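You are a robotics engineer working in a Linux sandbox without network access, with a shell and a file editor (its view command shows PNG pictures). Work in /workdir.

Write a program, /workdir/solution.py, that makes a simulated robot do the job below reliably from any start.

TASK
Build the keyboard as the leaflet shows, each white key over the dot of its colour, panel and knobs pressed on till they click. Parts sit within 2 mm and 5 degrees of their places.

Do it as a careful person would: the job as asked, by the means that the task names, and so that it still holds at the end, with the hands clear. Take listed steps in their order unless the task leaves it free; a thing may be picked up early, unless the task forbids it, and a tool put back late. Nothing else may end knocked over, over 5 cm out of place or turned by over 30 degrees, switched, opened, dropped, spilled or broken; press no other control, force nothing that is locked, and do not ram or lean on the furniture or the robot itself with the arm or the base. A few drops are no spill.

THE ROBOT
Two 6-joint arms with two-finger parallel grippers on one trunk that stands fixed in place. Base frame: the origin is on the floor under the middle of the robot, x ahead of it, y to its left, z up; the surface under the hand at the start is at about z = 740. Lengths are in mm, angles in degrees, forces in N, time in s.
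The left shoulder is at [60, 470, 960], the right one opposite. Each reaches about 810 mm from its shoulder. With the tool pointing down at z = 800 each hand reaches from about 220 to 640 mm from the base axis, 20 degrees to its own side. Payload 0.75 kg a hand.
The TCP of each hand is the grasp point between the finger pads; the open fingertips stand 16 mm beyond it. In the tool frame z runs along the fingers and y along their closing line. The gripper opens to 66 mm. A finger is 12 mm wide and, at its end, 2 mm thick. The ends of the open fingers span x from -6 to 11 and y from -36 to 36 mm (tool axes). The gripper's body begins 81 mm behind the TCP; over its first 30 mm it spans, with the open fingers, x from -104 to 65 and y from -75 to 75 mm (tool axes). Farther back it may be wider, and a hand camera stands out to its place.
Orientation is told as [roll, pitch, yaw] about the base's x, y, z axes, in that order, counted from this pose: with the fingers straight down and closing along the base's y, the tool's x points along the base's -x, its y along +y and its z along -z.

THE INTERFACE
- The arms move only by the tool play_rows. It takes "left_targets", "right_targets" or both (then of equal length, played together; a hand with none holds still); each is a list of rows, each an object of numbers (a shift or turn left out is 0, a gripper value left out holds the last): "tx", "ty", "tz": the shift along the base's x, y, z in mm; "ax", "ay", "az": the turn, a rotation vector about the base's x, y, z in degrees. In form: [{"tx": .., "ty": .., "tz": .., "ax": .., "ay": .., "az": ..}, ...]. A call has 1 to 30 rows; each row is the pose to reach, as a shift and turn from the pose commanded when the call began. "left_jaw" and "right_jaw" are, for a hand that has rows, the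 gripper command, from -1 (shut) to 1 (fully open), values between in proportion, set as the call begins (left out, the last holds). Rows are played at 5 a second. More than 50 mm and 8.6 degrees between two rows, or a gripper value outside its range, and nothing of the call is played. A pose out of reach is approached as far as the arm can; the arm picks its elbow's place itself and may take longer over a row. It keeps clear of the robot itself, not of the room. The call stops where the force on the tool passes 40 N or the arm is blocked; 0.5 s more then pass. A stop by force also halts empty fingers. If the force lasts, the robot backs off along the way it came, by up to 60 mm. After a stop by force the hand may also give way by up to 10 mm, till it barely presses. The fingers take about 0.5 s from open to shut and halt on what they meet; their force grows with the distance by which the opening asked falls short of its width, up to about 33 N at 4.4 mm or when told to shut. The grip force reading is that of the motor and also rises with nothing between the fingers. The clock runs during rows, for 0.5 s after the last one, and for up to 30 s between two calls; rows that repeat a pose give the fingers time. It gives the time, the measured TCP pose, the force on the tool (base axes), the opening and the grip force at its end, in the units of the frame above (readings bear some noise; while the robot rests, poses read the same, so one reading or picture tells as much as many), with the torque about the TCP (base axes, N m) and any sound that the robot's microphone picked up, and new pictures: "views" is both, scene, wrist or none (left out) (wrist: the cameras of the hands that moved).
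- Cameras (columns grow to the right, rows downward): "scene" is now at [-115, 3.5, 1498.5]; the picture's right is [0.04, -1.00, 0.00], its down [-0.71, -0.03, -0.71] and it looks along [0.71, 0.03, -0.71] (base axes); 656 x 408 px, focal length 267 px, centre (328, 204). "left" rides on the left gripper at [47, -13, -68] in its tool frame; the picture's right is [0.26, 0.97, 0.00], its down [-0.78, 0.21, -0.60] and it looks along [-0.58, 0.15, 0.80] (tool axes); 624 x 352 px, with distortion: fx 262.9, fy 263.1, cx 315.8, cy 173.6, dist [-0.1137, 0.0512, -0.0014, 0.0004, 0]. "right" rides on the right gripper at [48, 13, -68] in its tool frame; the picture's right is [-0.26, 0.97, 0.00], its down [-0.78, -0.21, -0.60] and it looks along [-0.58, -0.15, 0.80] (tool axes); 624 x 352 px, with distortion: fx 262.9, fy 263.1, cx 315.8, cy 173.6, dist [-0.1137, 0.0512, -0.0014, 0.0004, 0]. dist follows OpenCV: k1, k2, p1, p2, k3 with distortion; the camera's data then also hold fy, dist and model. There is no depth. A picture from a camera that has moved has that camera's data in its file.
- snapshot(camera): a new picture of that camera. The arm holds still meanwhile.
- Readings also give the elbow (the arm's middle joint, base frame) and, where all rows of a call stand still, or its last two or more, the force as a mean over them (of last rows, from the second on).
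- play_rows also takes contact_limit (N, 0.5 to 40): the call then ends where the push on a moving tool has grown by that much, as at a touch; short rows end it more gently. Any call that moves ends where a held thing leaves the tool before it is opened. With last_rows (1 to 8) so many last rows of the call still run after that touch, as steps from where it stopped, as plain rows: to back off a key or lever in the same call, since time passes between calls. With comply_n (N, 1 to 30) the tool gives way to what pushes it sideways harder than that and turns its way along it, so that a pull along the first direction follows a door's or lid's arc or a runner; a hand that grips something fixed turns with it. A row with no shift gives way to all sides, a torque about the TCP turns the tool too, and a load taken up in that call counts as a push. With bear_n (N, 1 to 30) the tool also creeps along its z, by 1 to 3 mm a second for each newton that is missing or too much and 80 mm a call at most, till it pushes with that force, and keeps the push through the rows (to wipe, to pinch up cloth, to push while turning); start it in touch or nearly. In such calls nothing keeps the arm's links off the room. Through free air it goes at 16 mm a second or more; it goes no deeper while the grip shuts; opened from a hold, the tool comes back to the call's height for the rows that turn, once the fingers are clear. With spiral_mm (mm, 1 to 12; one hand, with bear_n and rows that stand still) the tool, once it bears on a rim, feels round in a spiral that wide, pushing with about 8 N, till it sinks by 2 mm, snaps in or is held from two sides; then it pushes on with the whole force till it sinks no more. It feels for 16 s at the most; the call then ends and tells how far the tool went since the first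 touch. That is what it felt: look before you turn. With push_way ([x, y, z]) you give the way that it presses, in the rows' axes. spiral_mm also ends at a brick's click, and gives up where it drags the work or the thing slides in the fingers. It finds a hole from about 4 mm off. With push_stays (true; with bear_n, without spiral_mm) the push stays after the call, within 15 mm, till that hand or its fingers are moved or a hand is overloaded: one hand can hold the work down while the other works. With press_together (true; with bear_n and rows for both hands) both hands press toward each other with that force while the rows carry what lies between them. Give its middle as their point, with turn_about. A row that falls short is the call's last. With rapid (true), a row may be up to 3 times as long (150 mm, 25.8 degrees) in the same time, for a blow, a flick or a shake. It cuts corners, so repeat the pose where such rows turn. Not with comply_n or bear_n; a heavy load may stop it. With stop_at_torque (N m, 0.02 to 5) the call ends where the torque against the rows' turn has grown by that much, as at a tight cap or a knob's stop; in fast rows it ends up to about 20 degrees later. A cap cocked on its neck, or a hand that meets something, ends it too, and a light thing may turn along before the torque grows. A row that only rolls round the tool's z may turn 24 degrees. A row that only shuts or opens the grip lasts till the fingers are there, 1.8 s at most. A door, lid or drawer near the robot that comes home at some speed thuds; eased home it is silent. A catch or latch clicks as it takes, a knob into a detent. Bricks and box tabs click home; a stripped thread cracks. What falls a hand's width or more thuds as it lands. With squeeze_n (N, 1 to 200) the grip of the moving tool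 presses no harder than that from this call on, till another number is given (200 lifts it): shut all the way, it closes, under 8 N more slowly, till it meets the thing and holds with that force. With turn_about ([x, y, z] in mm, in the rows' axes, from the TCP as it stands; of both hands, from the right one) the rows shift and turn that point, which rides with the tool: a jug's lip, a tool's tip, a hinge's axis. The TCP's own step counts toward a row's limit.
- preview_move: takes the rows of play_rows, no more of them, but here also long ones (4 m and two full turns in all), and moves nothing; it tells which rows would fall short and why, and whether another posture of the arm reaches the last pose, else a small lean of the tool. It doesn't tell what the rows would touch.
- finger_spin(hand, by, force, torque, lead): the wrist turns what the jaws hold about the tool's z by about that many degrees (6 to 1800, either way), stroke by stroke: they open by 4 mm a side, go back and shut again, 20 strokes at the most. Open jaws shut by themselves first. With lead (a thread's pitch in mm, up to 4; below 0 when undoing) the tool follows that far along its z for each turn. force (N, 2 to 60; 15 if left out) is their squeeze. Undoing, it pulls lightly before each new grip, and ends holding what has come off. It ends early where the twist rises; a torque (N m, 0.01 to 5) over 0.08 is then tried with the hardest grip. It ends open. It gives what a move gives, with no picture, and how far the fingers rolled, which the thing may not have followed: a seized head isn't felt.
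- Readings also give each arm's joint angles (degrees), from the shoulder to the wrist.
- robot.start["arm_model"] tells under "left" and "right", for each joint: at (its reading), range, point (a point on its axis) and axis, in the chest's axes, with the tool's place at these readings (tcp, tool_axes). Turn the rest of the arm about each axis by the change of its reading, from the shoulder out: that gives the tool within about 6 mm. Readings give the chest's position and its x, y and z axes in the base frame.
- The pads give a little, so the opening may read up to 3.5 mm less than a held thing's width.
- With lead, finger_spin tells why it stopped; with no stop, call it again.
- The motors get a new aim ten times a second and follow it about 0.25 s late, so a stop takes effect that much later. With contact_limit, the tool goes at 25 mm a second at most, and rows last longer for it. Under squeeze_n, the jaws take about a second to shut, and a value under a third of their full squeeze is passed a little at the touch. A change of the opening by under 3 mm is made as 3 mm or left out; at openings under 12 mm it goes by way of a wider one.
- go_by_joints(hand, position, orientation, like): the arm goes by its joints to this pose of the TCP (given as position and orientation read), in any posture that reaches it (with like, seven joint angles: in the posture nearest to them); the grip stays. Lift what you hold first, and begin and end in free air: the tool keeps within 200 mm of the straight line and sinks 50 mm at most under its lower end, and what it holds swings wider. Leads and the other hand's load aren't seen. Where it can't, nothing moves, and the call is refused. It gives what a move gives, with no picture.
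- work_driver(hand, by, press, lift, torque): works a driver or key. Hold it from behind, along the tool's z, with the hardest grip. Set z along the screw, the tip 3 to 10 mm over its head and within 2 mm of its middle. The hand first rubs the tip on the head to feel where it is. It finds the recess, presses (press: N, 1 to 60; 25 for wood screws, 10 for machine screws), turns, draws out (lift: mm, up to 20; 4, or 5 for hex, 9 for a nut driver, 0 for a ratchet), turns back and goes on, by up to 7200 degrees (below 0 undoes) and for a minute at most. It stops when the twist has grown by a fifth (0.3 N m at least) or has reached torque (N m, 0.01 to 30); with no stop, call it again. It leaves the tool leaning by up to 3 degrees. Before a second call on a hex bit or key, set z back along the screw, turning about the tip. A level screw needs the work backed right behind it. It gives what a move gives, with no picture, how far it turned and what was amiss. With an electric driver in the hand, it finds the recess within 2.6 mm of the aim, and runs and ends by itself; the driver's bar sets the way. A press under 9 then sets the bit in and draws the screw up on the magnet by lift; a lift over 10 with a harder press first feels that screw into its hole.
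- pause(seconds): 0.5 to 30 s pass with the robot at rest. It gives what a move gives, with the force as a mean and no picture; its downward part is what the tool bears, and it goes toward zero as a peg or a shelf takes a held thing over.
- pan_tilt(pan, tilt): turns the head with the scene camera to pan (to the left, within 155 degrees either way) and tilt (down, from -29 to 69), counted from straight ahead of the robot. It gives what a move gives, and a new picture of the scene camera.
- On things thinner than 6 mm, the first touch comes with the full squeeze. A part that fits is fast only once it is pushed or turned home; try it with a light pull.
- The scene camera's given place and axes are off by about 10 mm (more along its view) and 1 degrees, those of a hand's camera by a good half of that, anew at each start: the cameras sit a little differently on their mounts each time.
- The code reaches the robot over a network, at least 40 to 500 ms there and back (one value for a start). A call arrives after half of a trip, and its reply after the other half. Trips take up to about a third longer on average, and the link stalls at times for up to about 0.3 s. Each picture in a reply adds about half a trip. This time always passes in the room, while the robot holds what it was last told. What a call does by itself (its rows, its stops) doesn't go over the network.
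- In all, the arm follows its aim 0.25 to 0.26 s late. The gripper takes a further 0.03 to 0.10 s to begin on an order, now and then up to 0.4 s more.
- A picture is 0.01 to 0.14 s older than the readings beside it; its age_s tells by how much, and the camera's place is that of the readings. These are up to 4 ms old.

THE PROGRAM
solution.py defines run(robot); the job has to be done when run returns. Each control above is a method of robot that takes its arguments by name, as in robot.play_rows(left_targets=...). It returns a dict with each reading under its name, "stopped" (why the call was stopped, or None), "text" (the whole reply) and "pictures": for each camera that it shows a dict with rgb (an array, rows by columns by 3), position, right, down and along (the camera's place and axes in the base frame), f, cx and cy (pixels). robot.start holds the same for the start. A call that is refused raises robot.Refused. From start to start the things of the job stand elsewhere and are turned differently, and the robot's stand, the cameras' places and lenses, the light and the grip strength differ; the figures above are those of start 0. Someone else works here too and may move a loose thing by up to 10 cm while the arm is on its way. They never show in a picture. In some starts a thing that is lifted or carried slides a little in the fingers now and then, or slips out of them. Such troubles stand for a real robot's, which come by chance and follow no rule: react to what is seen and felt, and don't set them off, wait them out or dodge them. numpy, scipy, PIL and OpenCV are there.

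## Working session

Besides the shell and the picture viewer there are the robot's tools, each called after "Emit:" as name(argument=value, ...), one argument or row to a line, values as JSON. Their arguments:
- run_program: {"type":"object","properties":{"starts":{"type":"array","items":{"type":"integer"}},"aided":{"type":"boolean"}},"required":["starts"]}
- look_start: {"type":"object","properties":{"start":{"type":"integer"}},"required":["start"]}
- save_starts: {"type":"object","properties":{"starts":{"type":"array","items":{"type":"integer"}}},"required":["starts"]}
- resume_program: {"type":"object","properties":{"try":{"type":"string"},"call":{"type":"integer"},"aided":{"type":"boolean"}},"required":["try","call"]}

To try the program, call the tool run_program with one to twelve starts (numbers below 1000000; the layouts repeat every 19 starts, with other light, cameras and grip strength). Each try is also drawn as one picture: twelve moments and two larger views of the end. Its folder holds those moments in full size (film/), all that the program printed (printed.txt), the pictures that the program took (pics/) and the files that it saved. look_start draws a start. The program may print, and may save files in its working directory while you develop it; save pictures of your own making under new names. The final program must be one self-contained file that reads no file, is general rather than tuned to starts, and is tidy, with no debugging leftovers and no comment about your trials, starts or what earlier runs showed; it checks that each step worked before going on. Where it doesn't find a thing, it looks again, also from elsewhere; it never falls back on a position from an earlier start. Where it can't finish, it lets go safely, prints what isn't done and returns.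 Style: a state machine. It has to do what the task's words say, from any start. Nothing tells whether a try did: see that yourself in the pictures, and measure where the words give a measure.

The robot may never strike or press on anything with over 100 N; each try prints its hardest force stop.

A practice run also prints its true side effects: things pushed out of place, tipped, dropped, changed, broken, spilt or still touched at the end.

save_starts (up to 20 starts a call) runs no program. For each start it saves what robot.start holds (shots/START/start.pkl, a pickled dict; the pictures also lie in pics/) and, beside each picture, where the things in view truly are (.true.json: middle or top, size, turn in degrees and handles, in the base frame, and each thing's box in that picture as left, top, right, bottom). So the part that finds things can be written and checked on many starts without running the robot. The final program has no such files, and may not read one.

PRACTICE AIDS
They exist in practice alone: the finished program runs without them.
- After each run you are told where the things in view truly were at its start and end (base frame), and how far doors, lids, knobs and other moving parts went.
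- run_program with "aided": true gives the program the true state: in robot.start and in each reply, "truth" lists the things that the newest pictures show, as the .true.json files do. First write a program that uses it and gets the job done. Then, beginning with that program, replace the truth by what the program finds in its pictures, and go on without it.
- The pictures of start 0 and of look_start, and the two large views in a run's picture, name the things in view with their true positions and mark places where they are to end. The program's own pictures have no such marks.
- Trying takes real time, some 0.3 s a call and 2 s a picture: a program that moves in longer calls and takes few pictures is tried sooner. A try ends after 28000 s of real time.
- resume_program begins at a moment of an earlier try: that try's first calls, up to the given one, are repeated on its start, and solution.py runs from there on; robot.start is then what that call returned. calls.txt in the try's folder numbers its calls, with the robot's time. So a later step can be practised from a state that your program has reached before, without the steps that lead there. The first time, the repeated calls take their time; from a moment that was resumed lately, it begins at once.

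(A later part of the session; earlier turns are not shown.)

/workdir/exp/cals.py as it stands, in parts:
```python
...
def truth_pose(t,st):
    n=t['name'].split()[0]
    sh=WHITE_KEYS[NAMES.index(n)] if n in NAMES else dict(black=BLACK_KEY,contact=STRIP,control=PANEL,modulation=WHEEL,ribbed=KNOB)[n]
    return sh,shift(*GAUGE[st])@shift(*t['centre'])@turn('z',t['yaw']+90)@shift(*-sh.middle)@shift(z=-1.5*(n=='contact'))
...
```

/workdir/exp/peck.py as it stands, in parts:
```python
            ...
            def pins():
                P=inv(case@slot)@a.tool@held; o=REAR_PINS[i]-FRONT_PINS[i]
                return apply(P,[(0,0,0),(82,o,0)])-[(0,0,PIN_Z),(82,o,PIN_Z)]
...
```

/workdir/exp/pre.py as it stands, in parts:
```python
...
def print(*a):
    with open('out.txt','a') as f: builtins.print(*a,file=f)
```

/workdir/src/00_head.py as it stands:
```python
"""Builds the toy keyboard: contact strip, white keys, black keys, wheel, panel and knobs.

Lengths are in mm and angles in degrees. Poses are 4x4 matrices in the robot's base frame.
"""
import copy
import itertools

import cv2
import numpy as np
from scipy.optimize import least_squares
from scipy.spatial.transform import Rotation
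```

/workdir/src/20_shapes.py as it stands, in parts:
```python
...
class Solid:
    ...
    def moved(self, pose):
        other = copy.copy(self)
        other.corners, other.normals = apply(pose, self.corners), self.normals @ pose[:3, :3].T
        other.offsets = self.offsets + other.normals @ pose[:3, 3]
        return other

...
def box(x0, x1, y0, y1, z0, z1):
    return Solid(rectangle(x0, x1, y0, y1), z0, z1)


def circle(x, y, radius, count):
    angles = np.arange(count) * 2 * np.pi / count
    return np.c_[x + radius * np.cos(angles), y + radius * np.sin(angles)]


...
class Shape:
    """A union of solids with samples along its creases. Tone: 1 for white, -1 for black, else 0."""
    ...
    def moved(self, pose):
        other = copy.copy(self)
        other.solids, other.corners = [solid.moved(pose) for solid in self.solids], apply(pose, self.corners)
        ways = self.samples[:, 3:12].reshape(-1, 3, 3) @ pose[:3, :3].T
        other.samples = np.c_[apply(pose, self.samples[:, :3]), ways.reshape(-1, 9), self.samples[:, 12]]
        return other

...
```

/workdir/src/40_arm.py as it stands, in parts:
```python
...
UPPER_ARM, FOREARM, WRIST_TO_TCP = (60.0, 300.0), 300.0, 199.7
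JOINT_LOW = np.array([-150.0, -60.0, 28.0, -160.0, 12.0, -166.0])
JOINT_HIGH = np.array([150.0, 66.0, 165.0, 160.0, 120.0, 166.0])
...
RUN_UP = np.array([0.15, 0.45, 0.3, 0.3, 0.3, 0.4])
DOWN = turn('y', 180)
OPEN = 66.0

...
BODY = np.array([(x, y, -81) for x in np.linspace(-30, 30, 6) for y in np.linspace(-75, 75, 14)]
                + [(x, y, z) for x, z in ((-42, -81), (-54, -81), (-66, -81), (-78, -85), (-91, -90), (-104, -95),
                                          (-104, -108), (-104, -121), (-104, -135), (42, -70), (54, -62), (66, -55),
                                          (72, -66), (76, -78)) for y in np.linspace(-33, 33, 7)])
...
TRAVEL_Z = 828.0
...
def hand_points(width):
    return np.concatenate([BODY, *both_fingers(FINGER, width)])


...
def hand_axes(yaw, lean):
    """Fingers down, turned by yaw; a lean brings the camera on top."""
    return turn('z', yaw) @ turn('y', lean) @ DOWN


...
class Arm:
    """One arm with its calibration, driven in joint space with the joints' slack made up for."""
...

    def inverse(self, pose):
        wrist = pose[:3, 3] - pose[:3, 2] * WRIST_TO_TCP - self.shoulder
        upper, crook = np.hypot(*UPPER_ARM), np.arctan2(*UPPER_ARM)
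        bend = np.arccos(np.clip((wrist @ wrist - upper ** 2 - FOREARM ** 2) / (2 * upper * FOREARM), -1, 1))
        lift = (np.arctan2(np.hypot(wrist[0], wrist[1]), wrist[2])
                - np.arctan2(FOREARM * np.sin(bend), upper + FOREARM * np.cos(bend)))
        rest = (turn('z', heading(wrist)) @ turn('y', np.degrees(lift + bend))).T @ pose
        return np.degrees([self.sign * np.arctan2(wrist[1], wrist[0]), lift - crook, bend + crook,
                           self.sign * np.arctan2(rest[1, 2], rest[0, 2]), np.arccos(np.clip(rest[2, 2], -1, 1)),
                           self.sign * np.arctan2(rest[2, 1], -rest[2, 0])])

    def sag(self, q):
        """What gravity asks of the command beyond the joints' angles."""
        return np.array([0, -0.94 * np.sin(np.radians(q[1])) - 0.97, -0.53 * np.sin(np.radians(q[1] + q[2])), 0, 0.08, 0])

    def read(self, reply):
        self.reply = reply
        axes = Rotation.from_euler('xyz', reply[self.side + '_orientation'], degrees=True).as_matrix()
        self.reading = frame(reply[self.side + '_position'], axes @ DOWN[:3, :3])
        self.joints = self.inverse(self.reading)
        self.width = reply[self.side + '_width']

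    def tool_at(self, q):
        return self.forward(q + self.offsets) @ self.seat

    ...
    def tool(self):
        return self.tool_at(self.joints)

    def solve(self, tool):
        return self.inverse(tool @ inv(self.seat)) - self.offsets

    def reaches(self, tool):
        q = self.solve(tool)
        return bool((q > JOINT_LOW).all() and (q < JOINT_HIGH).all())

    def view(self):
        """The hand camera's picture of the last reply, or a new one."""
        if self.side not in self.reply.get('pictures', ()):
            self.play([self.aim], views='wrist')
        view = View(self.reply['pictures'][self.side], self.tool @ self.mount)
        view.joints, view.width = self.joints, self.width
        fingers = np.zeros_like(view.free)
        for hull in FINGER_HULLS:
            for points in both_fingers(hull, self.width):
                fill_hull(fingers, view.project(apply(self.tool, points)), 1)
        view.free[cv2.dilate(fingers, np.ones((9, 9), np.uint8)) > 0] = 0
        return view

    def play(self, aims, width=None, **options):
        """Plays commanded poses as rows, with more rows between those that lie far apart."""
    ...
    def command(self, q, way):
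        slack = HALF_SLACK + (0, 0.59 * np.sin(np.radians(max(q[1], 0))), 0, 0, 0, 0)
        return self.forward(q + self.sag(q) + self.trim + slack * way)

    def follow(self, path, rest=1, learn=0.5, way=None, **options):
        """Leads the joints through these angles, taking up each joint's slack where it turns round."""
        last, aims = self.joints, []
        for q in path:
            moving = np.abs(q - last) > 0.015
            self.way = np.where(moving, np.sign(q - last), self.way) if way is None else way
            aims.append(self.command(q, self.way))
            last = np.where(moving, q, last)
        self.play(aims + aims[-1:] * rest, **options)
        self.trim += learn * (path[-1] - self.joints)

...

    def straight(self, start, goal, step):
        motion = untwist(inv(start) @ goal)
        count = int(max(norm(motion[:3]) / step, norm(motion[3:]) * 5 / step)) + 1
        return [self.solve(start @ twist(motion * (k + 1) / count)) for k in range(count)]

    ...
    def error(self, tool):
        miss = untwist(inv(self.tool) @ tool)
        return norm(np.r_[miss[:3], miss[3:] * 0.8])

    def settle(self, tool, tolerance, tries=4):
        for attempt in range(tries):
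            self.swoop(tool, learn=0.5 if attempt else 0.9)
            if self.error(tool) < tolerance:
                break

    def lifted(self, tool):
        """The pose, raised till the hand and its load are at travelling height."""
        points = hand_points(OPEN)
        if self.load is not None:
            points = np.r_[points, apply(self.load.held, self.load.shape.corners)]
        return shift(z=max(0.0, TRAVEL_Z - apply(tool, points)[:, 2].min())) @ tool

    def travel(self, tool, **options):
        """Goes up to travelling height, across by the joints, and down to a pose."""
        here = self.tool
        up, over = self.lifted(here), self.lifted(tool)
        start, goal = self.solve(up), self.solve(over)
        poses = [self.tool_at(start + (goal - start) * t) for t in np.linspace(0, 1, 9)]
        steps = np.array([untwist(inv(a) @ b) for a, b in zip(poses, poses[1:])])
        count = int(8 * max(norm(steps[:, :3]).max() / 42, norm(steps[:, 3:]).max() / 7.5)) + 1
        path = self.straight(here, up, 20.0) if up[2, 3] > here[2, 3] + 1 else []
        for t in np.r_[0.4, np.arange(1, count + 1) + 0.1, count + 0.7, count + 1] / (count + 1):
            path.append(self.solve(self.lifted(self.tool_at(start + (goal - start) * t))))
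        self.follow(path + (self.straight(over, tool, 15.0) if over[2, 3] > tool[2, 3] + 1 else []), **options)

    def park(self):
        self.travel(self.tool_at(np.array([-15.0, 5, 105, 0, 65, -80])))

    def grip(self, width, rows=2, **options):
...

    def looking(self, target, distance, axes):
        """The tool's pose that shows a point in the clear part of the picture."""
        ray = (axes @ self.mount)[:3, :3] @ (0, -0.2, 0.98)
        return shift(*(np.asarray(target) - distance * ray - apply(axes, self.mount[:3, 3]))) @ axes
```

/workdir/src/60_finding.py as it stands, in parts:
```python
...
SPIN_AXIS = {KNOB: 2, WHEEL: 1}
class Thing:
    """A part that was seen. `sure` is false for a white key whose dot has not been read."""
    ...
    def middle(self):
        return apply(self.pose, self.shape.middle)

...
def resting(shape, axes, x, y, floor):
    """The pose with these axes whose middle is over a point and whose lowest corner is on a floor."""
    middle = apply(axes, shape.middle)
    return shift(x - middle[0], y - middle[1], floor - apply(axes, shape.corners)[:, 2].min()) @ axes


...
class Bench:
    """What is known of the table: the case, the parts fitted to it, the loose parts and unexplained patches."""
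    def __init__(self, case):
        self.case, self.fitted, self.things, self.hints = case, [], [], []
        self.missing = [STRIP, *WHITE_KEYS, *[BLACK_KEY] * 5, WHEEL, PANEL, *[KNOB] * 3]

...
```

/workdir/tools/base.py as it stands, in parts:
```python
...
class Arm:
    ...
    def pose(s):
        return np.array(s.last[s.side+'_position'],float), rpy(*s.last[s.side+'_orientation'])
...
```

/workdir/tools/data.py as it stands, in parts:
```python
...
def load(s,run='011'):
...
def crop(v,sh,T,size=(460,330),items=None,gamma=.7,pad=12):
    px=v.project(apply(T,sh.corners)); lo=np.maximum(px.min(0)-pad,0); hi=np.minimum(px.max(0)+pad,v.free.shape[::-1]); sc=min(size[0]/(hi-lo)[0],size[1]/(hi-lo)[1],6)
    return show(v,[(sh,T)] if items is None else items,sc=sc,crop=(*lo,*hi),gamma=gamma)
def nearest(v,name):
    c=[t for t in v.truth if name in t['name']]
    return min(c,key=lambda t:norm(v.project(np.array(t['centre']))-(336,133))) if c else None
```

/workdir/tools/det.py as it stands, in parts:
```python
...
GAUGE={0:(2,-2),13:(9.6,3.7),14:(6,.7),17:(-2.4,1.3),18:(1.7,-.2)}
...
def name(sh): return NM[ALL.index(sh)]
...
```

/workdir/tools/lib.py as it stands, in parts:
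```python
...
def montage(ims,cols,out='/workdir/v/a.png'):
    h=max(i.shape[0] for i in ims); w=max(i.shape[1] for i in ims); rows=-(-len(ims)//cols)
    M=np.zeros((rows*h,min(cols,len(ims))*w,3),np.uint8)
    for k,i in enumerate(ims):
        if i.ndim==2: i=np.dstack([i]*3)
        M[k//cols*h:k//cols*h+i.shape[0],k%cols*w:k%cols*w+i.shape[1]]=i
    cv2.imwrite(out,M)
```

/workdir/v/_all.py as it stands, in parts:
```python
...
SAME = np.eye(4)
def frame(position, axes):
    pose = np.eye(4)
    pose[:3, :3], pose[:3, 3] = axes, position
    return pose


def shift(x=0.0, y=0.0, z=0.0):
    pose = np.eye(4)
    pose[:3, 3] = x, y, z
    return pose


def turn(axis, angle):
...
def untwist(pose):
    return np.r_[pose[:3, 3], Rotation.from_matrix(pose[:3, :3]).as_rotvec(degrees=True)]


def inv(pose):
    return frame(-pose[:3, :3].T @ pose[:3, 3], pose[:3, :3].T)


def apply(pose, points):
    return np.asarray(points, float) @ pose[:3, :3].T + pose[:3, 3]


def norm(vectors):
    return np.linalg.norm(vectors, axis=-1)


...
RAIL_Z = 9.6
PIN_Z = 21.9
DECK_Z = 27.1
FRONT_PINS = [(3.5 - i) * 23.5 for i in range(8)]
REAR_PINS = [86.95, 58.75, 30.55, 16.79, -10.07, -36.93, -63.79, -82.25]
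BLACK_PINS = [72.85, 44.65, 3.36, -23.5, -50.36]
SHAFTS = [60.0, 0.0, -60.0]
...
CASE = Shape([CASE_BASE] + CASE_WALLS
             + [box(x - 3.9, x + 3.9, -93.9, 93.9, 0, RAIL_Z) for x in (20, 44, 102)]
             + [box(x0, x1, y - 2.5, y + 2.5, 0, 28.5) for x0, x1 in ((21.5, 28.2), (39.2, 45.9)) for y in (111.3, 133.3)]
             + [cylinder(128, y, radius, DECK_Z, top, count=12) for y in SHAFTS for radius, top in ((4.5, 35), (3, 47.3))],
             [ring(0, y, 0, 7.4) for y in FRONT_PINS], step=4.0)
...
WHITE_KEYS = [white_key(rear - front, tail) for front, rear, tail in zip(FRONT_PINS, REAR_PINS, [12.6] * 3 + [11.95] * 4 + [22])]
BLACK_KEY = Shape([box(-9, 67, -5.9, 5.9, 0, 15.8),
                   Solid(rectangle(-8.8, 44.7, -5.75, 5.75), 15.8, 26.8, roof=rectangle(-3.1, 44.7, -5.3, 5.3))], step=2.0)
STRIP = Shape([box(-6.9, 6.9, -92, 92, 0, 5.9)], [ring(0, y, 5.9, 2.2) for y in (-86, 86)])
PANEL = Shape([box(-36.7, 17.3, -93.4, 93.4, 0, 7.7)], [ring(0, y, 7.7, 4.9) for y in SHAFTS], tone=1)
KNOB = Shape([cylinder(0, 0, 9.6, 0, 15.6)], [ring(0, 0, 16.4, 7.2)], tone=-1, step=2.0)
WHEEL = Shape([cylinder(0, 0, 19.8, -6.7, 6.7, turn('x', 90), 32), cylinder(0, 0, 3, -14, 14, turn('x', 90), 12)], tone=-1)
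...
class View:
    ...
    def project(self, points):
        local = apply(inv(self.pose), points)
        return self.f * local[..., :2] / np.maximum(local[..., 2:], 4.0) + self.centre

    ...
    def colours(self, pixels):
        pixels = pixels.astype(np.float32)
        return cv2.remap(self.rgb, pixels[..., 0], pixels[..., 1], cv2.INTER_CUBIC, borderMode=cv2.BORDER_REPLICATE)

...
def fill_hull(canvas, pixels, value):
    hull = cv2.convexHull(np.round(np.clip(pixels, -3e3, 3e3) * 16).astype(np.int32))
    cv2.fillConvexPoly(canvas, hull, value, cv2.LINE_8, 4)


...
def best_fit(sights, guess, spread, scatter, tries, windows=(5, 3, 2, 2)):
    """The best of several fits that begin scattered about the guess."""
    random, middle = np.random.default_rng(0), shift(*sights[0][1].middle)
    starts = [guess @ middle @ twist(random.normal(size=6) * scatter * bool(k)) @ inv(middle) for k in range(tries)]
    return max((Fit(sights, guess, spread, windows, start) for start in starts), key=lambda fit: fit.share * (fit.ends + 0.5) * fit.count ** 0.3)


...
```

```bash
cd /workdir; python3 - <<'E'
p='src/40_arm.py'; s=open(p).read()
a=s.index("    def inverse(self, pose):"); b=s.index("    def sag(self")
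s=s[:a]+'''    def inverse(self, pose):
        """The joints' angles for a pose or a stack of poses."""
        x, y, z = np.moveaxis(pose[..., :3, 3] - pose[..., :3, 2] * WRIST_TO_TCP - self.shoulder, -1, 0)
        upper, crook, swing = np.hypot(*UPPER_ARM), np.arctan2(*UPPER_ARM), np.arctan2(y, x)
        bend = np.arccos(np.clip((x * x + y * y + z * z - upper ** 2 - FOREARM ** 2) / (2 * upper * FOREARM), -1, 1))
        lift = np.arctan2(np.hypot(x, y), z) - np.arctan2(FOREARM * np.sin(bend), upper + FOREARM * np.cos(bend))
        rows = np.moveaxis(pose[..., :3, :3], (-2, -1), (0, 1))
        ahead, side = np.cos(swing) * rows[0] + np.sin(swing) * rows[1], np.cos(swing) * rows[1] - np.sin(swing) * rows[0]
        under = np.cos(lift + bend) * ahead - np.sin(lift + bend) * rows[2]
        along = np.sin(lift + bend) * ahead + np.cos(lift + bend) * rows[2]
        return np.degrees(np.stack([self.sign * swing, lift - crook, bend + crook, self.sign * np.arctan2(side[2], under[2]),
                                    np.arccos(np.clip(along[2], -1, 1)), self.sign * np.arctan2(along[1], -along[0])], -1))

'''+s[b:]
a=s.index("    def reaches(self"); b=s.index("    def view(self")
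s=s[:a]+'''    def strain(self, tools, rise=70.0):
        """How near poses, and the same poses raised, bring the joints to their limits; infinite beyond them."""
        q = np.stack([self.solve(tools), self.solve(shift(z=rise) @ tools)])
        room = np.minimum(q - JOINT_LOW, JOINT_HIGH - q).min(0)
        return np.where(room.min(-1) > 0, (np.clip(1 - room / EASY_ROOM, 0, 1) ** 2).sum(-1), np.inf)

'''+s[b:]
a=s.index("    def follow(self"); b=s.index("    def straight(self")
s=s[:a]+'''    def follow(self, path, then=(), way=None, rest=1, learn=0.5, **options):
        """Leads the joints along a path, taking up each joint's slack where it turns round.

        The angles in `then` follow with the slack taken up in the given way.
        """
        last, aims = self.joints, []
        for q in path:
            moving = np.abs(q - last) > 0.015
            self.way = np.where(moving, np.sign(q - last), self.way)
            aims.append(self.command(q, self.way))
            last = np.where(moving, q, last)
        for last in then:
            self.way = way
            aims.append(self.command(last, way))
        self.play(aims + aims[-1:] * rest, **options)
        self.trim += learn * (last - self.joints)

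    def swoop(self, tool, drop=0.0, down=(0, 0, -1), lead=(), learn=0.6, **options):
        """Comes to a pose with every joint turning the way it does in a descent, then sinks by `drop`."""
        q = self.solve(tool)
        rate = self.solve(shift(*down) @ tool) - q
        way = np.where(rate >= 0, 1.0, -1.0)
        start = q - 4 * rate - way * RUN_UP
        below = [self.solve(shift(*np.multiply(down, depth)) @ tool) for depth in np.linspace(0, drop, int(drop / 3.5) + 2)]
        self.follow([*lead, start, start, start], [q, q] + below * (drop > 0), way, 2, learn * (drop == 0), **options)

    def press(self, tool, force, **options):
        """Bears straight down at the fingertips, asking of each joint what makes it give its share of the force."""
        q = self.solve(tool)
        levers = np.array([apply(self.tool_at(q + step), TIP)[2] - apply(tool, TIP)[2] for step in 0.1 * np.eye(6)]) / np.radians(0.1)
        give = -force * levers / STIFFNESS
        way = np.where(np.abs(levers) > 15, np.sign(give), self.way)
        self.follow([], [q + give * 0.7, q + give], way, 3, 0, **options)

'''+s[b:]
a=s.index("    def settle(self"); b=s.index("    def lifted(self")
s=s[:a]+'''    def settle(self, tool, tolerance, tries=3, **options):
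        for attempt in range(tries):
            self.swoop(tool, learn=0.5 if attempt else 0.8, **options)
            if self.error(tool) < tolerance:
                break

'''+s[b:]
s=s.replace('''    def travel(self, tool, **options):
        """Goes up to travelling height, across by the joints, and down to a pose."""''','''    def route(self, tool):
        """The path up to travelling height, across by the joints, and down to a pose."""''')
s=s.replace('''        self.follow(path + (self.straight(over, tool, 15.0) if over[2, 3] > tool[2, 3] + 1 else []), **options)

    def park(self):
        self.travel(self.tool_at(np.array([-15.0, 5, 105, 0, 65, -80])))
''','''        return path + (self.straight(over, tool, 15.0) if over[2, 3] > tool[2, 3] + 1 else [])

    def travel(self, tool, **options):
        self.follow(self.route(tool), **options)

    def park(self):
        if np.abs(self.joints - PARKED).max() > 5:
            self.travel(self.tool_at(PARKED))
''')
a=s.index("    def looking(self")
s=s[:a]+'''    def looking(self, target, distance, axes):
        """The tool's poses that show a point in the clear part of the picture, and the camera's rays to it."""
        rays = (axes @ self.mount)[..., :3, :3] @ (0, -0.17, 0.985)
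        tools = axes.copy()
        tools[..., :3, 3] = target - distance * rays - axes[..., :3, :3] @ self.mount[:3, 3]
        return tools, rays

'''
s=s.replace("DOWN = turn('y', 180)\n","""EASY_ROOM = np.array([10.0, 10.0, 25.0, 15.0, 15.0, 12.0])
STIFFNESS = np.radians([43.0, 265.0, 227.0, 10.4, 37.0, 10.4]) * 1000
PARKED = np.array([-15.0, 5, 105, 0, 65, -80])
DOWN = turn('y', 180)
TIP = (4.25, 0.0, 16.1)
""")
open(p,'w').write(s)
p='src/20_shapes.py'; s=open(p).read()
s=s.replace('''        other.samples = np.c_[apply''','''        other.middle = apply(pose, self.middle)
        other.samples = np.c_[apply''')
open(p,'w').write(s)
E
cat > src/70_planning.py <<'E'
# ---------------------------------------------------------------- grips and plans

class Step:
    """One part of the leaflet and its place. Heights count from there: `meet` is where its holes meet their pins."""

    def __init__(self, name, shape, place, hover, meet, yaws=(0,), pressed=False):
        self.name, self.shape, self.hover, self.meet, self.pressed = name, shape, hover, meet, pressed
        self.slots = np.array([shift(*place) @ turn('z', yaw) for yaw in yaws])


STEPS = [Step('contact strip', STRIP, (73, 0, 0), 13, 8),
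         *[Step(f'{colour} key', key, (20, y, RAIL_Z), 20.5, PIN_Z - RAIL_Z) for colour, key, y in
           zip(('red', 'orange', 'yellow', 'green', 'teal', 'blue', 'purple', 'pink'), WHITE_KEYS, FRONT_PINS)],
         *[Step(f'black key {k + 1}', BLACK_KEY, (44, y, RAIL_Z), 20, PIN_Z - RAIL_Z) for k, y in enumerate(BLACK_PINS)],
         Step('wheel', WHEEL, (33.7, 122.3, 22.5), 30, 9, (0, 180)),
         Step('panel', PANEL, (128, 0, DECK_Z), 25, 20.2, pressed=True),
         *[Step(f'knob {k + 1}', KNOB, (128, y, 35.5), 16.5, 11.8, range(0, 360, 15), True) for k, y in enumerate(SHAFTS)]]

# Stretches that can be pinched: their axes, the places along x, their extent in y and z.
STRETCHES = {BLACK_KEY: [(SAME, (4, 16, 28), -5.6, 5.6, 0, 26.8), (SAME, (58,), -5.9, 5.9, 0, 15.8)],
             STRIP: [(turn('z', 90), (-70, -45, -22, 0, 22, 45, 70), -6.9, 6.9, 0, 5.9)],
             PANEL: [(turn('z', 90), (-75, -50, -25, 0, 24, 50, 75), -17.3, 36.7, 0, 7.7)],
             KNOB: [(turn('z', yaw), (0,), -9.6, 9.6, 0, 15.6) for yaw in range(0, 180, 15)],
             WHEEL: [(SAME, (0,), -6.7, 6.7, -19.8, 19.8)],
             **{key: [(SAME, (-22, -8, 4), -11, 11, 0, 15.7),
                      (SAME, (26, 39, 52, 66, 80), *key.solids[1].corners[[0, 2], 1], 0, 15.7)] for key in WHITE_KEYS}}
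# Grips that show the part and its pins to the camera: places, camera sides, least, best and greatest lean.
FITTING = {BLACK_KEY: ((28,), (180,), 12, 30, 42), STRIP: ((-22, 0, 22), (0, 180), -15, 5, 30),
           PANEL: ((-75, -25, 0, 24), (0, 180), -15, 22, 42), KNOB: ((0,), (0, 180), 0, 25, 42),
           WHEEL: ((0,), (0, 180), -30, 22, 42), **{key: ((52,), (180,), 22, 32, 42) for key in WHITE_KEYS}}
LEANS = (-42, -30, -15, 0, 12, 22, 30, 36, 42)
GRIP = np.dtype([('pose', float, (4, 4)), ('site', float, (4, 4)), ('width', float), ('opening', float),
                 ('cost', float), ('fitting', float)])
STANDS = {STRIP: Shape([box(-35, 20, -85, 85, -9, 0)], step=99), PANEL: Shape([box(-50, 30, -90, 90, -9, 0)], step=99),
          WHEEL: Shape([box(-16, 16, -17, 17, -22, 6)], step=99)}
PINS = Shape([box(x - 1.7, x + 1.7, y - 1.7, y + 1.7, 0, PIN_Z) for x, ys in
              ((20, FRONT_PINS), (44, BLACK_PINS), (102, REAR_PINS + BLACK_PINS)) for y in ys], step=99)
HAND = hand_points(0)
HAND_SPREADING = hand_points(1) - HAND
HAND_MARGIN = np.clip((8 - HAND[:, 2]) * 0.09, 0, 8)


def hands(tools, widths):
    """The points of the hand at many poses and openings."""
    points = HAND + np.reshape(widths, (-1, 1, 1)) * HAND_SPREADING
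    return points @ tools[:, :3, :3].transpose(0, 2, 1) + tools[:, None, :3, 3]


@functools.cache
def all_grips(shape):
    """Every way to pinch a shape. A grip's site has y across the pinch and z toward the hand."""
    grips, (fit_places, fit_sides, least, best, greatest) = [], FITTING[shape]
    skews = [SAME] + [turn('z', angle) for angle in (12, -12, 22, -22)] * (shape not in SPIN_AXIS)
    skews += [turn('x', angle) for angle in (12, -12, 24, -24)] * (shape is STRIP)
    for (axes, places, *extent), roll in itertools.product(STRETCHES[shape], (0, 90, 180, -90)):
        corners = apply(turn('x', -roll), box(0, 1, *extent).corners)
        (_, y0, z0), (_, y1, z1) = corners.min(0), corners.max(0)
        balance = (apply(inv(axes), shape.middle)[0] - 8 * (shape in WHITE_KEYS) - 4 * (shape is BLACK_KEY))
        for x, side, lean, skew in itertools.product(places, (0, 180), LEANS, skews):
            fitting = roll == 0 and x in fit_places and side in fit_sides and least <= lean <= greatest and skew is SAME
            depth = 6.5 if fitting and shape in WHITE_KEYS else min(9.5, z1 - z0 - 0.6)
            site = axes @ turn('x', roll) @ shift(x, (y0 + y1) / 2, z1 - depth / 2)
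            tip = shift(z=4.85 * abs(np.sin(np.radians(lean))) - depth / 2)
            angle = norm(untwist(skew))
            opening = min((y1 - y0) / np.cos(np.radians(angle)) + 0.25 * angle + 13, OPEN)
            cost = abs(x - balance) / 45 + angle / 7 + abs(lean - 12) / 70
            grips.append((site @ skew @ tip @ hand_axes(side, lean) @ shift(*np.negative(TIP)), site, y1 - y0, opening,
                          cost, abs(x - balance) / 45 + abs(lean - best) / 30 if fitting else np.inf))
    grips = np.array(grips, GRIP)
    fingers = hands(grips['pose'], grips['opening'] - 6)[:, len(BODY):]
    return grips[[shape.depth(points).max() < -0.5 for points in fingers]]


def grips_from_above(shape, pose):
    grips = all_grips(shape)
    upright = grips['site'][:, :3, 2] @ pose[2, :3]
    grips = grips[upright > max(upright.max() - 0.1, 0.6)]
    return grips


class Relief:
    """The heights of all that stands on the table, save one thing, in the case's frame."""

    def __init__(self, bench, but=None):
        self.into = shift(300, 750) @ inv(bench.case)
        self.heights = np.full((1500, 700), -99, np.float32)
        loose = [thing for thing in bench.things if thing is not but]
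        stands = bench.stands + [(STANDS[thing.shape], thing.pose) for thing in loose if thing.shape in STANDS]
        for items, margin in (([(shape, bench.case) for shape in (CASE, PINS, *bench.fitted)], 0),
                              ([(thing.shape, thing.pose) for thing in loose] + stands, 2)):
            layer = np.full_like(self.heights, -99)
            solids = [apply(self.into @ pose, solid.corners) for shape, pose in items for solid in shape.solids]
            for corners in sorted(solids, key=lambda corners: corners[:, 2].max()):
                fill_hull(layer, corners[:, :2], float(corners[:, 2].max() + margin))
            self.heights = np.maximum(self.heights, cv2.dilate(layer, np.ones((2 * margin + 1,) * 2)))
        self.heights[:, 545:] = np.maximum(self.heights[:, 545:], 1.7 * np.arange(155) - 20)

    def room(self, points, floor=-99.0):
        """How far points lie above what is under them."""
        points = apply(self.into, points)
        column, row = (np.clip(np.round(points[..., k]), 0, size).astype(int) for k, size in ((0, 699), (1, 1499)))
        return points[..., 2] - np.maximum(self.heights[row, column], floor)

    def cost(self, arm, tools, widths, floor):
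        """The strain of each pose; infinite where it is out of reach or the hand touches something as it opens or shuts."""
        costs = arm.strain(tools)
        for width in widths:
            index = np.flatnonzero(np.isfinite(costs))
            for part in np.array_split(index, len(index) // 500 + 1):
                room = self.room(hands(tools[part], np.broadcast_to(width, len(tools))[part]), floor) - HAND_MARGIN
                costs[part] += np.where(room.min(1) > 0, 0, np.inf)
        return costs


MAT_LEVEL = -10.5
STAGES = np.array([shift(x, y, MAT_LEVEL) @ turn('z', yaw) for x in range(-90, 190, 22)
                   for y in range(-310, 370, 28) for yaw in range(-180, 180, 15)])
RANDOM_TURNS = np.array([frame((0, 0, 0), axes) for axes in Rotation.random(700, random_state=0).as_matrix()])


class Planner:
    """Finds how a thing gets to its place: at once, by way of a spot on the mat, or through the other hand."""

    def __init__(self, arms, bench, step, thing):
        self.arms, self.bench, self.step, self.thing, self.shape = arms, bench, step, thing, thing.shape
        self.relief = Relief(bench, thing)
        self.upright = grips_from_above(self.shape, SAME)
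        self.spots = None

    def placings(self, arm, poses, widths):
        """For each grip: the cost of fitting the part with it, the slot, and the lowest height at which it can let go."""
        best = np.full((len(poses), 3), np.inf)
        for height in np.arange(1.5, max(self.step.meet - 3.4, 2), 0.5):
            for k, slot in enumerate(self.step.slots):
                tools = self.bench.case @ slot @ shift(z=height) @ poses
                costs = self.relief.cost(arm, tools, (widths, np.minimum(widths + 7, OPEN)), MAT_LEVEL) + height / 10 + 0.3 * (k > 0)
                better = costs < best[:, 0]
                best[better] = np.c_[costs, np.full((len(poses), 2), (k, height))][better]
            if np.isfinite(best[:, 0]).all() or self.shape is KNOB:
                break
        return best

    @functools.cached_property
    def fitting(self):
        """Each arm with the grips in which it can fit the part, and their costs."""
        found = []
        for arm in self.arms:
            grips = self.upright[np.isfinite(self.upright['fitting'])]
            grips['cost'] = grips['fitting'] + self.placings(arm, grips['pose'], grips['width'])[:, 0]
            found.append((arm, grips[np.isfinite(grips['cost'])]))
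        return found

    def picks(self, arm, grips):
        """Those grips in which the arm can take the thing where it lies, the cheapest first."""
        floor = apply(inv(self.bench.case) @ self.thing.pose, self.shape.corners)[:, 2].min()
        tools, narrow = self.thing.pose @ grips['pose'], grips.copy()
        narrow['opening'], narrow['cost'] = np.minimum(grips['opening'], grips['opening'] * 0.99 - 5), grips['cost'] + 0.7
        grips = np.concatenate([grips, narrow[grips['opening'] < OPEN]])
        tools = self.thing.pose @ grips['pose']
        grips['cost'] += self.relief.cost(arm, tools, (grips['opening'], grips['width']), floor)
        for failed in self.bench.failed:
            grips['cost'] += 1.5 * (norm((tools - failed)[:, :3].reshape(-1, 12) * np.tile((50, 50, 50, 1), 3)) < 15)
        return np.sort(grips[np.isfinite(grips['cost'])], order='cost')

    def free_spots(self, axes):
        """Poses with these axes in which the part lies on the mat, well clear of everything."""
        rest = resting(self.shape, axes, 0, 0, 0)
        low, high = (f(apply(rest, self.shape.corners), 0) + margin for f, margin in ((np.min, -9), (np.max, 9)))
        print_ = np.array([(x, y, 0) for x in np.linspace(low[0], high[0], int((high - low)[0] / 12) + 2)
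                           for y in np.linspace(low[1], high[1], int((high - low)[1] / 12) + 2)])
        points = print_ @ STAGES[:, :3, :3].transpose(0, 2, 1) + STAGES[:, None, :3, 3]
        on_mat = ((points[..., :2] > (-122, -350)) & (points[..., :2] < (220, 395))).all((1, 2))
        free = self.relief.room(apply(self.bench.case, points[on_mat])).min(1) > 0
        return self.bench.case @ STAGES[on_mat][free] @ rest

    def good_spots(self):
        """Spots from which the upright part can go straight to its place, and the costs of that."""
        if self.spots is None:
            spots = self.free_spots(SAME)[::24 if self.shape is KNOB else 1]
            spots = spots[spots[:, 1, 1] > 0.1] if self.shape is STRIP else spots
            costs = np.full(len(spots), np.inf)
            for arm, grips in self.fitting:
                for grip in np.sort(grips, order='cost')[::len(grips) // 8 + 1]:
                    costs = np.minimum(costs, grip['cost'] + self.relief.cost(
                        arm, spots @ grip['pose'], [grip['opening'] + 6], MAT_LEVEL))
            slot = apply(self.bench.case, self.step.slots[0, :3, 3])
            costs += norm(spots[:, :3, 3] - slot) / 400
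            self.spots = spots[np.isfinite(costs)], costs[np.isfinite(costs)]
        return self.spots

    def staging(self, arm, pose, width, spots, costs):
        """The cost and the spot for laying the part down from this grip."""
        costs = costs + arm.strain(spots @ pose) + np.abs(arm.solve(spots @ pose) - arm.solve(self.thing.pose @ pose)).max(1) / 250
        order = np.argsort(costs)[:min(np.isfinite(costs).sum(), 60)]
        order = order[np.isfinite(self.relief.cost(arm, spots[order] @ pose, [min(width + 12, OPEN)], MAT_LEVEL - 1))]
        return (costs[order[0]], spots[order[0]]) if len(order) else (np.inf, None)

    def hand_over(self, giver, pose, width):
        """The cost, the part's pose and the other hand's grip for passing the part on from this grip."""
        taker, best = self.arms[1 - self.arms.index(giver)], (np.inf, None, None)
        grips = self.upright[(self.upright['pose'][:, :3, 2] @ pose[:3, 2] < 0.3) & (self.upright['cost'] < 1.6)]
        gaps = cKDTree(hands(pose[None], width + 10)[0]).query(hands(grips['pose'], grips['opening']))[0]
        grips = grips[(gaps > 4 + 2.5 * HAND_MARGIN).all(1)]
        poses = np.concatenate([shift(x, y, TRAVEL_Z + 55) @ RANDOM_TURNS @ shift(*-self.shape.middle)
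                                for x, y in ((330, -60), (330, 60), (400, 0))])

        def comfort(arm, tools):
            return arm.strain(tools, 30) + 2 * np.clip(tools[:, 2, 2] + 0.5, 0, None) + np.where(arm.sign * tools[:, 1, 2] > 0.2, 0, np.inf)

        giving = comfort(giver, poses @ pose)
        poses, giving = poses[np.isfinite(giving)], giving[np.isfinite(giving)]
        for grip in np.sort(grips, order='cost')[:12 * bool(len(poses))]:
            costs = giving + comfort(taker, poses @ grip['pose']) + grip['cost']
            k = np.argmin(costs)
            if costs[k] < best[0] and np.isfinite(self.staging(taker, grip['pose'], grip['width'], *self.any_spots(SAME))[0]):
                best = costs[k], poses[k], grip
        return best

    def any_spots(self, axes):
        """All free spots, those in the open and near the middle first."""
        spots = self.free_spots(axes)[::5]
        crowd = [-self.relief.room(apply(spot, np.c_[circle(*self.shape.middle[:2], 70, 16), np.zeros(16)]), MAT_LEVEL).clip(-20, 0).mean()
                 for spot in spots]
        return spots, np.array(crowd) / 5 + np.abs(spots[:, 1, 3]) / 300

    def first_grip(self):
        """The cost, the arm and the grip with which to take the thing up."""
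        level = self.thing.pose[2, 2] > 0.7
        offers = []
        if level and self.thing.sure:
            offers = [(picks[0]['cost'], arm, picks[0]) for arm, grips in self.fitting for picks in [self.picks(arm, grips)] if len(picks)]
        if offers:
            return min(offers, key=lambda offer: offer[0])
        picks = [(arm, self.picks(arm, grips_from_above(self.shape, self.thing.pose))) for arm in self.arms]
        ways = [lambda arm, grip: 5 + self.staging(arm, grip['pose'], grip['width'], *self.good_spots())[0]] * int(level)
        ways += [lambda arm, grip: 15 + self.hand_over(arm, grip['pose'], grip['width'])[0], lambda arm, grip: 30]
        for way, count in zip(ways[::-1][::-1], (40, 8, 1)[-len(ways):]):
            offers = [(grip['cost'] + way(arm, grip), arm, grip) for arm, grips in picks
                      for grip in np.concatenate([grips[:count // 2], grips[count // 2::len(grips) // count * 2 + 1][:count]])]
            best = min(offers, key=lambda offer: offer[0], default=(np.inf, None, None))
            if np.isfinite(best[0]):
                break
        return best

E
sed -i 's/^import copy/import copy\nimport functools/; s/^from scipy.spatial.transform/from scipy.spatial import cKDTree\nfrom scipy.spatial.transform/' src/00_head.py
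sed -i 's/self.case, self.fitted, self.things, self.hints = case, \[\], \[\], \[\]/self.case, self.fitted, self.things, self.hints, self.stands, self.failed = case, [], [], [], [], []/' src/60_finding.py
cd tools; cat > plan.py <<'E'
from det import *
def layout(s):
    T=json.load(open(f'/workdir/shots/{s}/pics/000_scene.true.json'))['things']
    p=[t for t in T if 'panel' in t['name']][0]['centre']; B=Bench(shift(p[0]-184,p[1]-273,759.5))
    for t in T:
        try: sh,P=truth_pose(t)
        except KeyError: continue
        if sh is not KNOB: B.things.append(Thing(sh,P,.9))
    rng=np.random.default_rng(s)
    while sum(t.shape is KNOB for t in B.things)<3:
        P=B.case@shift(rng.uniform(0,150),rng.uniform(-330,-130),-10.5)
        if Relief(B).room(apply(P,np.c_[circle(0,0,22,12),np.zeros(12)])).min()>0: B.things.append(Thing(KNOB,P,.9))
    return B
class R: start=pickle.load(open('/workdir/shots/0/start.pkl','rb'))
arms=[Arm(R,k) for k in ('left','right')]
if __name__=='__main__':
  for s in map(int,sys.argv[1].split(',')):
    B=layout(s); out=[]; t0=time.time()
    for st in STEPS:
        c=[t for t in B.things if t.shape is st.shape]
        if not c: out.append(st.name[:3]+' none'); B.fitted.append(st.shape.moved(st.slots[0])); continue
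        res=[(Planner(arms,B,st,t).first_grip(),t) for t in c]; (cost,arm,g),t=min(res,key=lambda r:r[0][0])
        fit=''.join(a.side[0] for a,gr in Planner(arms,B,st,t).fitting if len(gr))
        out.append(f"{st.name[:3]} {arm.side[0] if arm else '-'}{cost:.0f}>{fit.upper()}")
        B.things.remove(t); B.fitted.append(st.shape.moved(st.slots[0]))
        if t.shape in STANDS: B.stands.append((STANDS[t.shape],t.pose))
    print(s,B.case[:2,3].astype(int),round(time.time()-t0),' '.join(out))
E
python3 plan.py 0,9
```

```text
0 [ 393 -133] 7 con r0>R red l2>LR ora r1>R yel r9>R gre r1>R tea l7>R blu r2>R pur l7>R pin r2>R bla l3>LR bla l6>R bla l6>R bla l6>R bla l6>R whe r0>LR pan l7>R kno r0>LR kno r0>R kno r0>R
9 [493 -83] 3 con r11>R red l9>L ora r2>R yel l7>R gre r3>R tea l7>R blu r2>R pur l7>R pin r7>R bla l7>R bla l6>R bla l6>R bla l6>R bla l6>R whe r6>L pan -inf>R kno r1>R kno r1>R kno r0>R
```

```bash
cd /workdir/tools; python3 plan.py 1,2,3,4,5,6,7,8,10,11,12,13,14,15,16,17,18
```

```text
1 [443 -33] 5 con r2>LR red l1>L ora r3>LR yel l1>LR gre r1>LR tea l6>R blu r1>R pur l7>R pin r2>R bla l0>L bla l0>LR bla l2>LR bla l6>R bla -inf>R whe r6>L pan l9>R kno r1>LR kno r0>LR kno r0>R
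2 [443 -33] 2 con r2>LR red l1>L ora r2>LR yel l1>LR gre r1>LR tea l7>R blu r2>R pur l7>R pin r2>R bla l0>L bla l0>LR bla l2>LR bla l6>R bla l6>R whe r6>L pan l9>R kno r1>LR kno r0>LR kno r0>R
3 [443 -83] 2 con r1>R red l1>LR ora r1>LR yel r1>R gre r1>R tea l7>R blu r6>R pur l7>R pin r2>R bla l1>LR bla l6>R bla l6>R bla l6>R bla -inf>R whe r6>LR pan l9>R kno r1>LR kno r0>R kno r0>R
4 [ 443 -133] 3 con r1>R red l7>R ora r1>R yel r1>R gre r1>R tea l7>R blu r2>R pur l7>R pin r2>R bla l6>R bla l6>R bla l6>R bla l6>R bla -inf>R whe r1>LR pan l9>R kno r0>R kno r0>R kno r0>R
5 [ 443 -133] 3 con r1>R red l11>R ora r1>R yel r1>R gre r7>R tea l7>R blu r2>R pur l7>R pin r2>R bla r1>R bla l6>R bla l6>R bla l6>R bla l6>R whe r1>LR pan l9>R kno r0>R kno r0>R kno r0>R
6 [ 393 -133] 3 con r0>R red l2>LR ora r1>R yel r1>R gre r1>R tea l7>R blu r2>R pur l7>R pin r2>R bla r1>LR bla l6>R bla l6>R bla l6>R bla l6>R whe r0>LR pan l7>R kno r0>LR kno r0>R kno r0>R
7 [443 -33] 2 con r2>LR red l1>L ora r2>LR yel l1>LR gre r2>LR tea l7>R blu r1>R pur l7>R pin r2>R bla l0>L bla l0>LR bla r0>LR bla l6>R bla l6>R whe r6>L pan l9>R kno r1>LR kno r0>LR kno r0>R
8 [393 -33] 1 con r0>LR red l1>LR ora r1>LR yel l1>LR gre r1>LR tea l7>LR blu r1>R pur l7>R pin r2>R bla l0>LR bla l0>LR bla l1>LR bla l2>LR bla l6>R whe r6>L pan l1>LR kno r1>LR kno r0>LR kno r0>LR
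10 [ 493 -133] 3 con r10>R red l9>R ora r1>R yel r1>R gre r1>R tea l7>R blu r1>R pur l7>R pin r2>R bla l6>R bla l6>R bla l6>R bla l6>R bla l7>R whe r3>LR pan -inf>R kno r1>R kno r0>R kno r0>R
11 [443 -83] 3 con r1>R red l7>LR ora r1>LR yel l7>R gre r2>R tea l7>R blu r1>R pur l7>R pin r2>R bla l1>LR bla l6>R bla l6>R bla l6>R bla -inf>R whe r6>LR pan l9>R kno r1>LR kno r0>R kno r0>R
12 [443 -83] 3 con r1>R red l1>LR ora r1>LR yel r2>R gre r3>R tea l7>R blu r1>R pur l7>R pin r2>R bla r0>LR bla l6>R bla l6>R bla l6>R bla l6>R whe r6>LR pan l9>R kno r1>LR kno r0>R kno r0>R
13 [ 443 -183] 6 con r0>R red l7>R ora r2>R yel r1>R gre r7>R tea l16>R blu r6>R pur r2>R pin r15>R bla r0>R bla l6>R bla l6>R bla l6>R bla l6>R whe r1>R pan l10>R kno r0>R kno r0>R kno r0>R
14 [443 -33] 2 con r2>LR red l1>L ora r2>LR yel l2>LR gre r2>LR tea l7>R blu r6>R pur l7>R pin r2>R bla l0>L bla l0>LR bla l2>LR bla l6>R bla l6>R whe r6>L pan l9>R kno r1>LR kno r0>LR kno r0>R
15 [443 -33] 2 con r2>LR red l1>L ora r2>LR yel l1>LR gre r1>LR tea l7>R blu r1>R pur l7>R pin r2>R bla l0>L bla l0>LR bla l2>LR bla l6>R bla l6>R whe r6>L pan l9>R kno r1>LR kno r0>LR kno r0>R
16 [443 -33] 2 con r2>LR red l2>L ora r2>LR yel l1>LR gre r2>LR tea l7>R blu r1>R pur l7>R pin r2>R bla l0>L bla l0>LR bla l2>LR bla l6>R bla l6>R whe r6>L pan l9>R kno r1>LR kno -inf>LR kno r0>R
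17 [443 -83] 4 con r1>R red l1>LR ora r1>LR yel l7>R gre r1>R tea l7>R blu r1>R pur l7>R pin -inf>R bla r0>LR bla l6>R bla l6>R bla l6>R bla l15>R whe r6>LR pan l9>R kno r1>LR kno r0>R kno r0>R
18 [393 -33] 3 con r0>LR red l1>LR ora r1>LR yel l15>LR gre r2>LR tea l2>LR blu r1>R pur l7>R pin r2>R bla l0>LR bla l0>LR bla l1>LR bla l2>LR bla l6>R whe r6>L pan l1>LR kno r1>LR kno -inf>LR kno r0>LR
```

```bash
cd /workdir/tools; cat > t.py <<'E'
from plan import *
for s,shape in ((1,BLACK_KEY),(3,BLACK_KEY),(4,BLACK_KEY),(9,PANEL),(10,PANEL)):
    B=layout(s); B.things=[t for t in B.things if t.shape in (shape,PANEL)]
    st=[x for x in STEPS if x.shape is shape][-1]
    for t in [t for t in B.things if t.shape is shape]:
        P=Planner(arms,B,st,t); g=grips_from_above(shape,t.pose)
        r=[(np.isfinite(a.strain(t.pose@g['pose'])).sum(),np.isfinite(a.strain(t.pose@g['pose'],0)).sum(),len(P.picks(a,g))) for a in arms]
        print(s,apply(inv(B.case),t.middle),t.middle,len(g),r)
g=all_grips(PANEL); print(len(g),np.unique(g['opening']))
E
python3 t.py | sed 's/np.int64//g'
```

```text
1 [192.   11.    2.5] [635. -22. 762.] 346 [((0), (0), 0), ((0), (0), 0)]
1 [ 94.  231.    2.5] [537. 198. 762.] 346 [((194), (195), 382), ((0), (0), 0)]
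1 [ 94.  274.    2.5] [537. 241. 762.] 346 [((191), (191), 375), ((0), (0), 0)]
1 [ 38.  327.    2.5] [481. 294. 762.] 346 [((256), (257), 494), ((0), (0), 0)]
1 [151.  392.    2.5] [594. 359. 762.] 346 [((170), (174), 320), ((0), (0), 0)]
3 [186.  104.    2.5] [629.  21. 762.] 346 [((0), (0), 0), ((0), (1), 0)]
3 [ 94.  231.    2.5] [537. 148. 762.] 346 [((169), (172), 332), ((0), (0), 0)]
3 [ 94.  274.    2.5] [537. 191. 762.] 346 [((194), (195), 366), ((0), (0), 0)]
3 [118.  336.    2.5] [561. 253. 762.] 346 [((260), (260), 510), ((0), (0), 0)]
3 [132.  441.   -6.5] [575. 358. 753.] 346 [((320), (320), 557), ((0), (0), 0)]
4 [189.  -13.    2.5] [ 632. -146.  762.] 346 [((0), (0), 0), ((0), (0), 0)]
4 [ 94.  231.    2.5] [537.  98. 762.] 346 [((161), (161), 322), ((0), (0), 0)]
4 [ 56.  294.    2.5] [499. 161. 762.] 346 [((235), (235), 462), ((0), (0), 0)]
4 [105.  422.   -6.5] [548. 289. 753.] 346 [((160), (165), 318), ((0), (0), 0)]
4 [ 94.  360.    2.5] [537. 227. 762.] 346 [((186), (186), 368), ((0), (0), 0)]
9 [184.  273.    1.5] [677. 190. 761.] 354 [((0), (0), 0), ((0), (0), 0)]
10 [184.  273.    1.5] [677. 140. 761.] 354 [((0), (0), 0), ((0), (0), 0)]
1920 [20.7  23.87 26.8  66.  ]
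```

```bash
cd /workdir/tools; cat > t.py <<'E'
from det import *
ims=[]
for tag,nm,ss in (('contact','contact',(0,17)),('control','control',(0,17)),('modul','modul',(0,17))):
  for s in ss:
    L,arms,views,things=load(s)
    v=[v for v in views if v.tag==tag][0 if s else 1]; t=nearest(v,nm); sh,T=truth_pose(t); T=shift(*GAUGE[s])@T
    f=best_fit([(v,sh,())],T,(5,5,1,1,1,3),(2,2,1,0,0,1),6); T=f.pose
    if sh is WHEEL: ims.append(crop(v,STANDS[sh],T,size=(480,200),items=[(STANDS[sh],T),(sh,T)],pad=30)); continue
    X,Y=np.meshgrid(np.arange(-120,120,.5),np.arange(-65,35,.5))
    P=apply(T,np.dstack([Y,X,0*X])); im=v.colours(v.project(P)).clip(0,255).astype(np.uint8)[...,::-1].copy()
    for y in range(-100,101,20): im[:6,2*(y+120)]=(0,0,255)
    for x in range(-60,35,20): im[2*(x+65),:6]=(0,0,255)
    ims.append(im)
montage(ims,2)
E
python3 t.py
```

```text
(no output)
```

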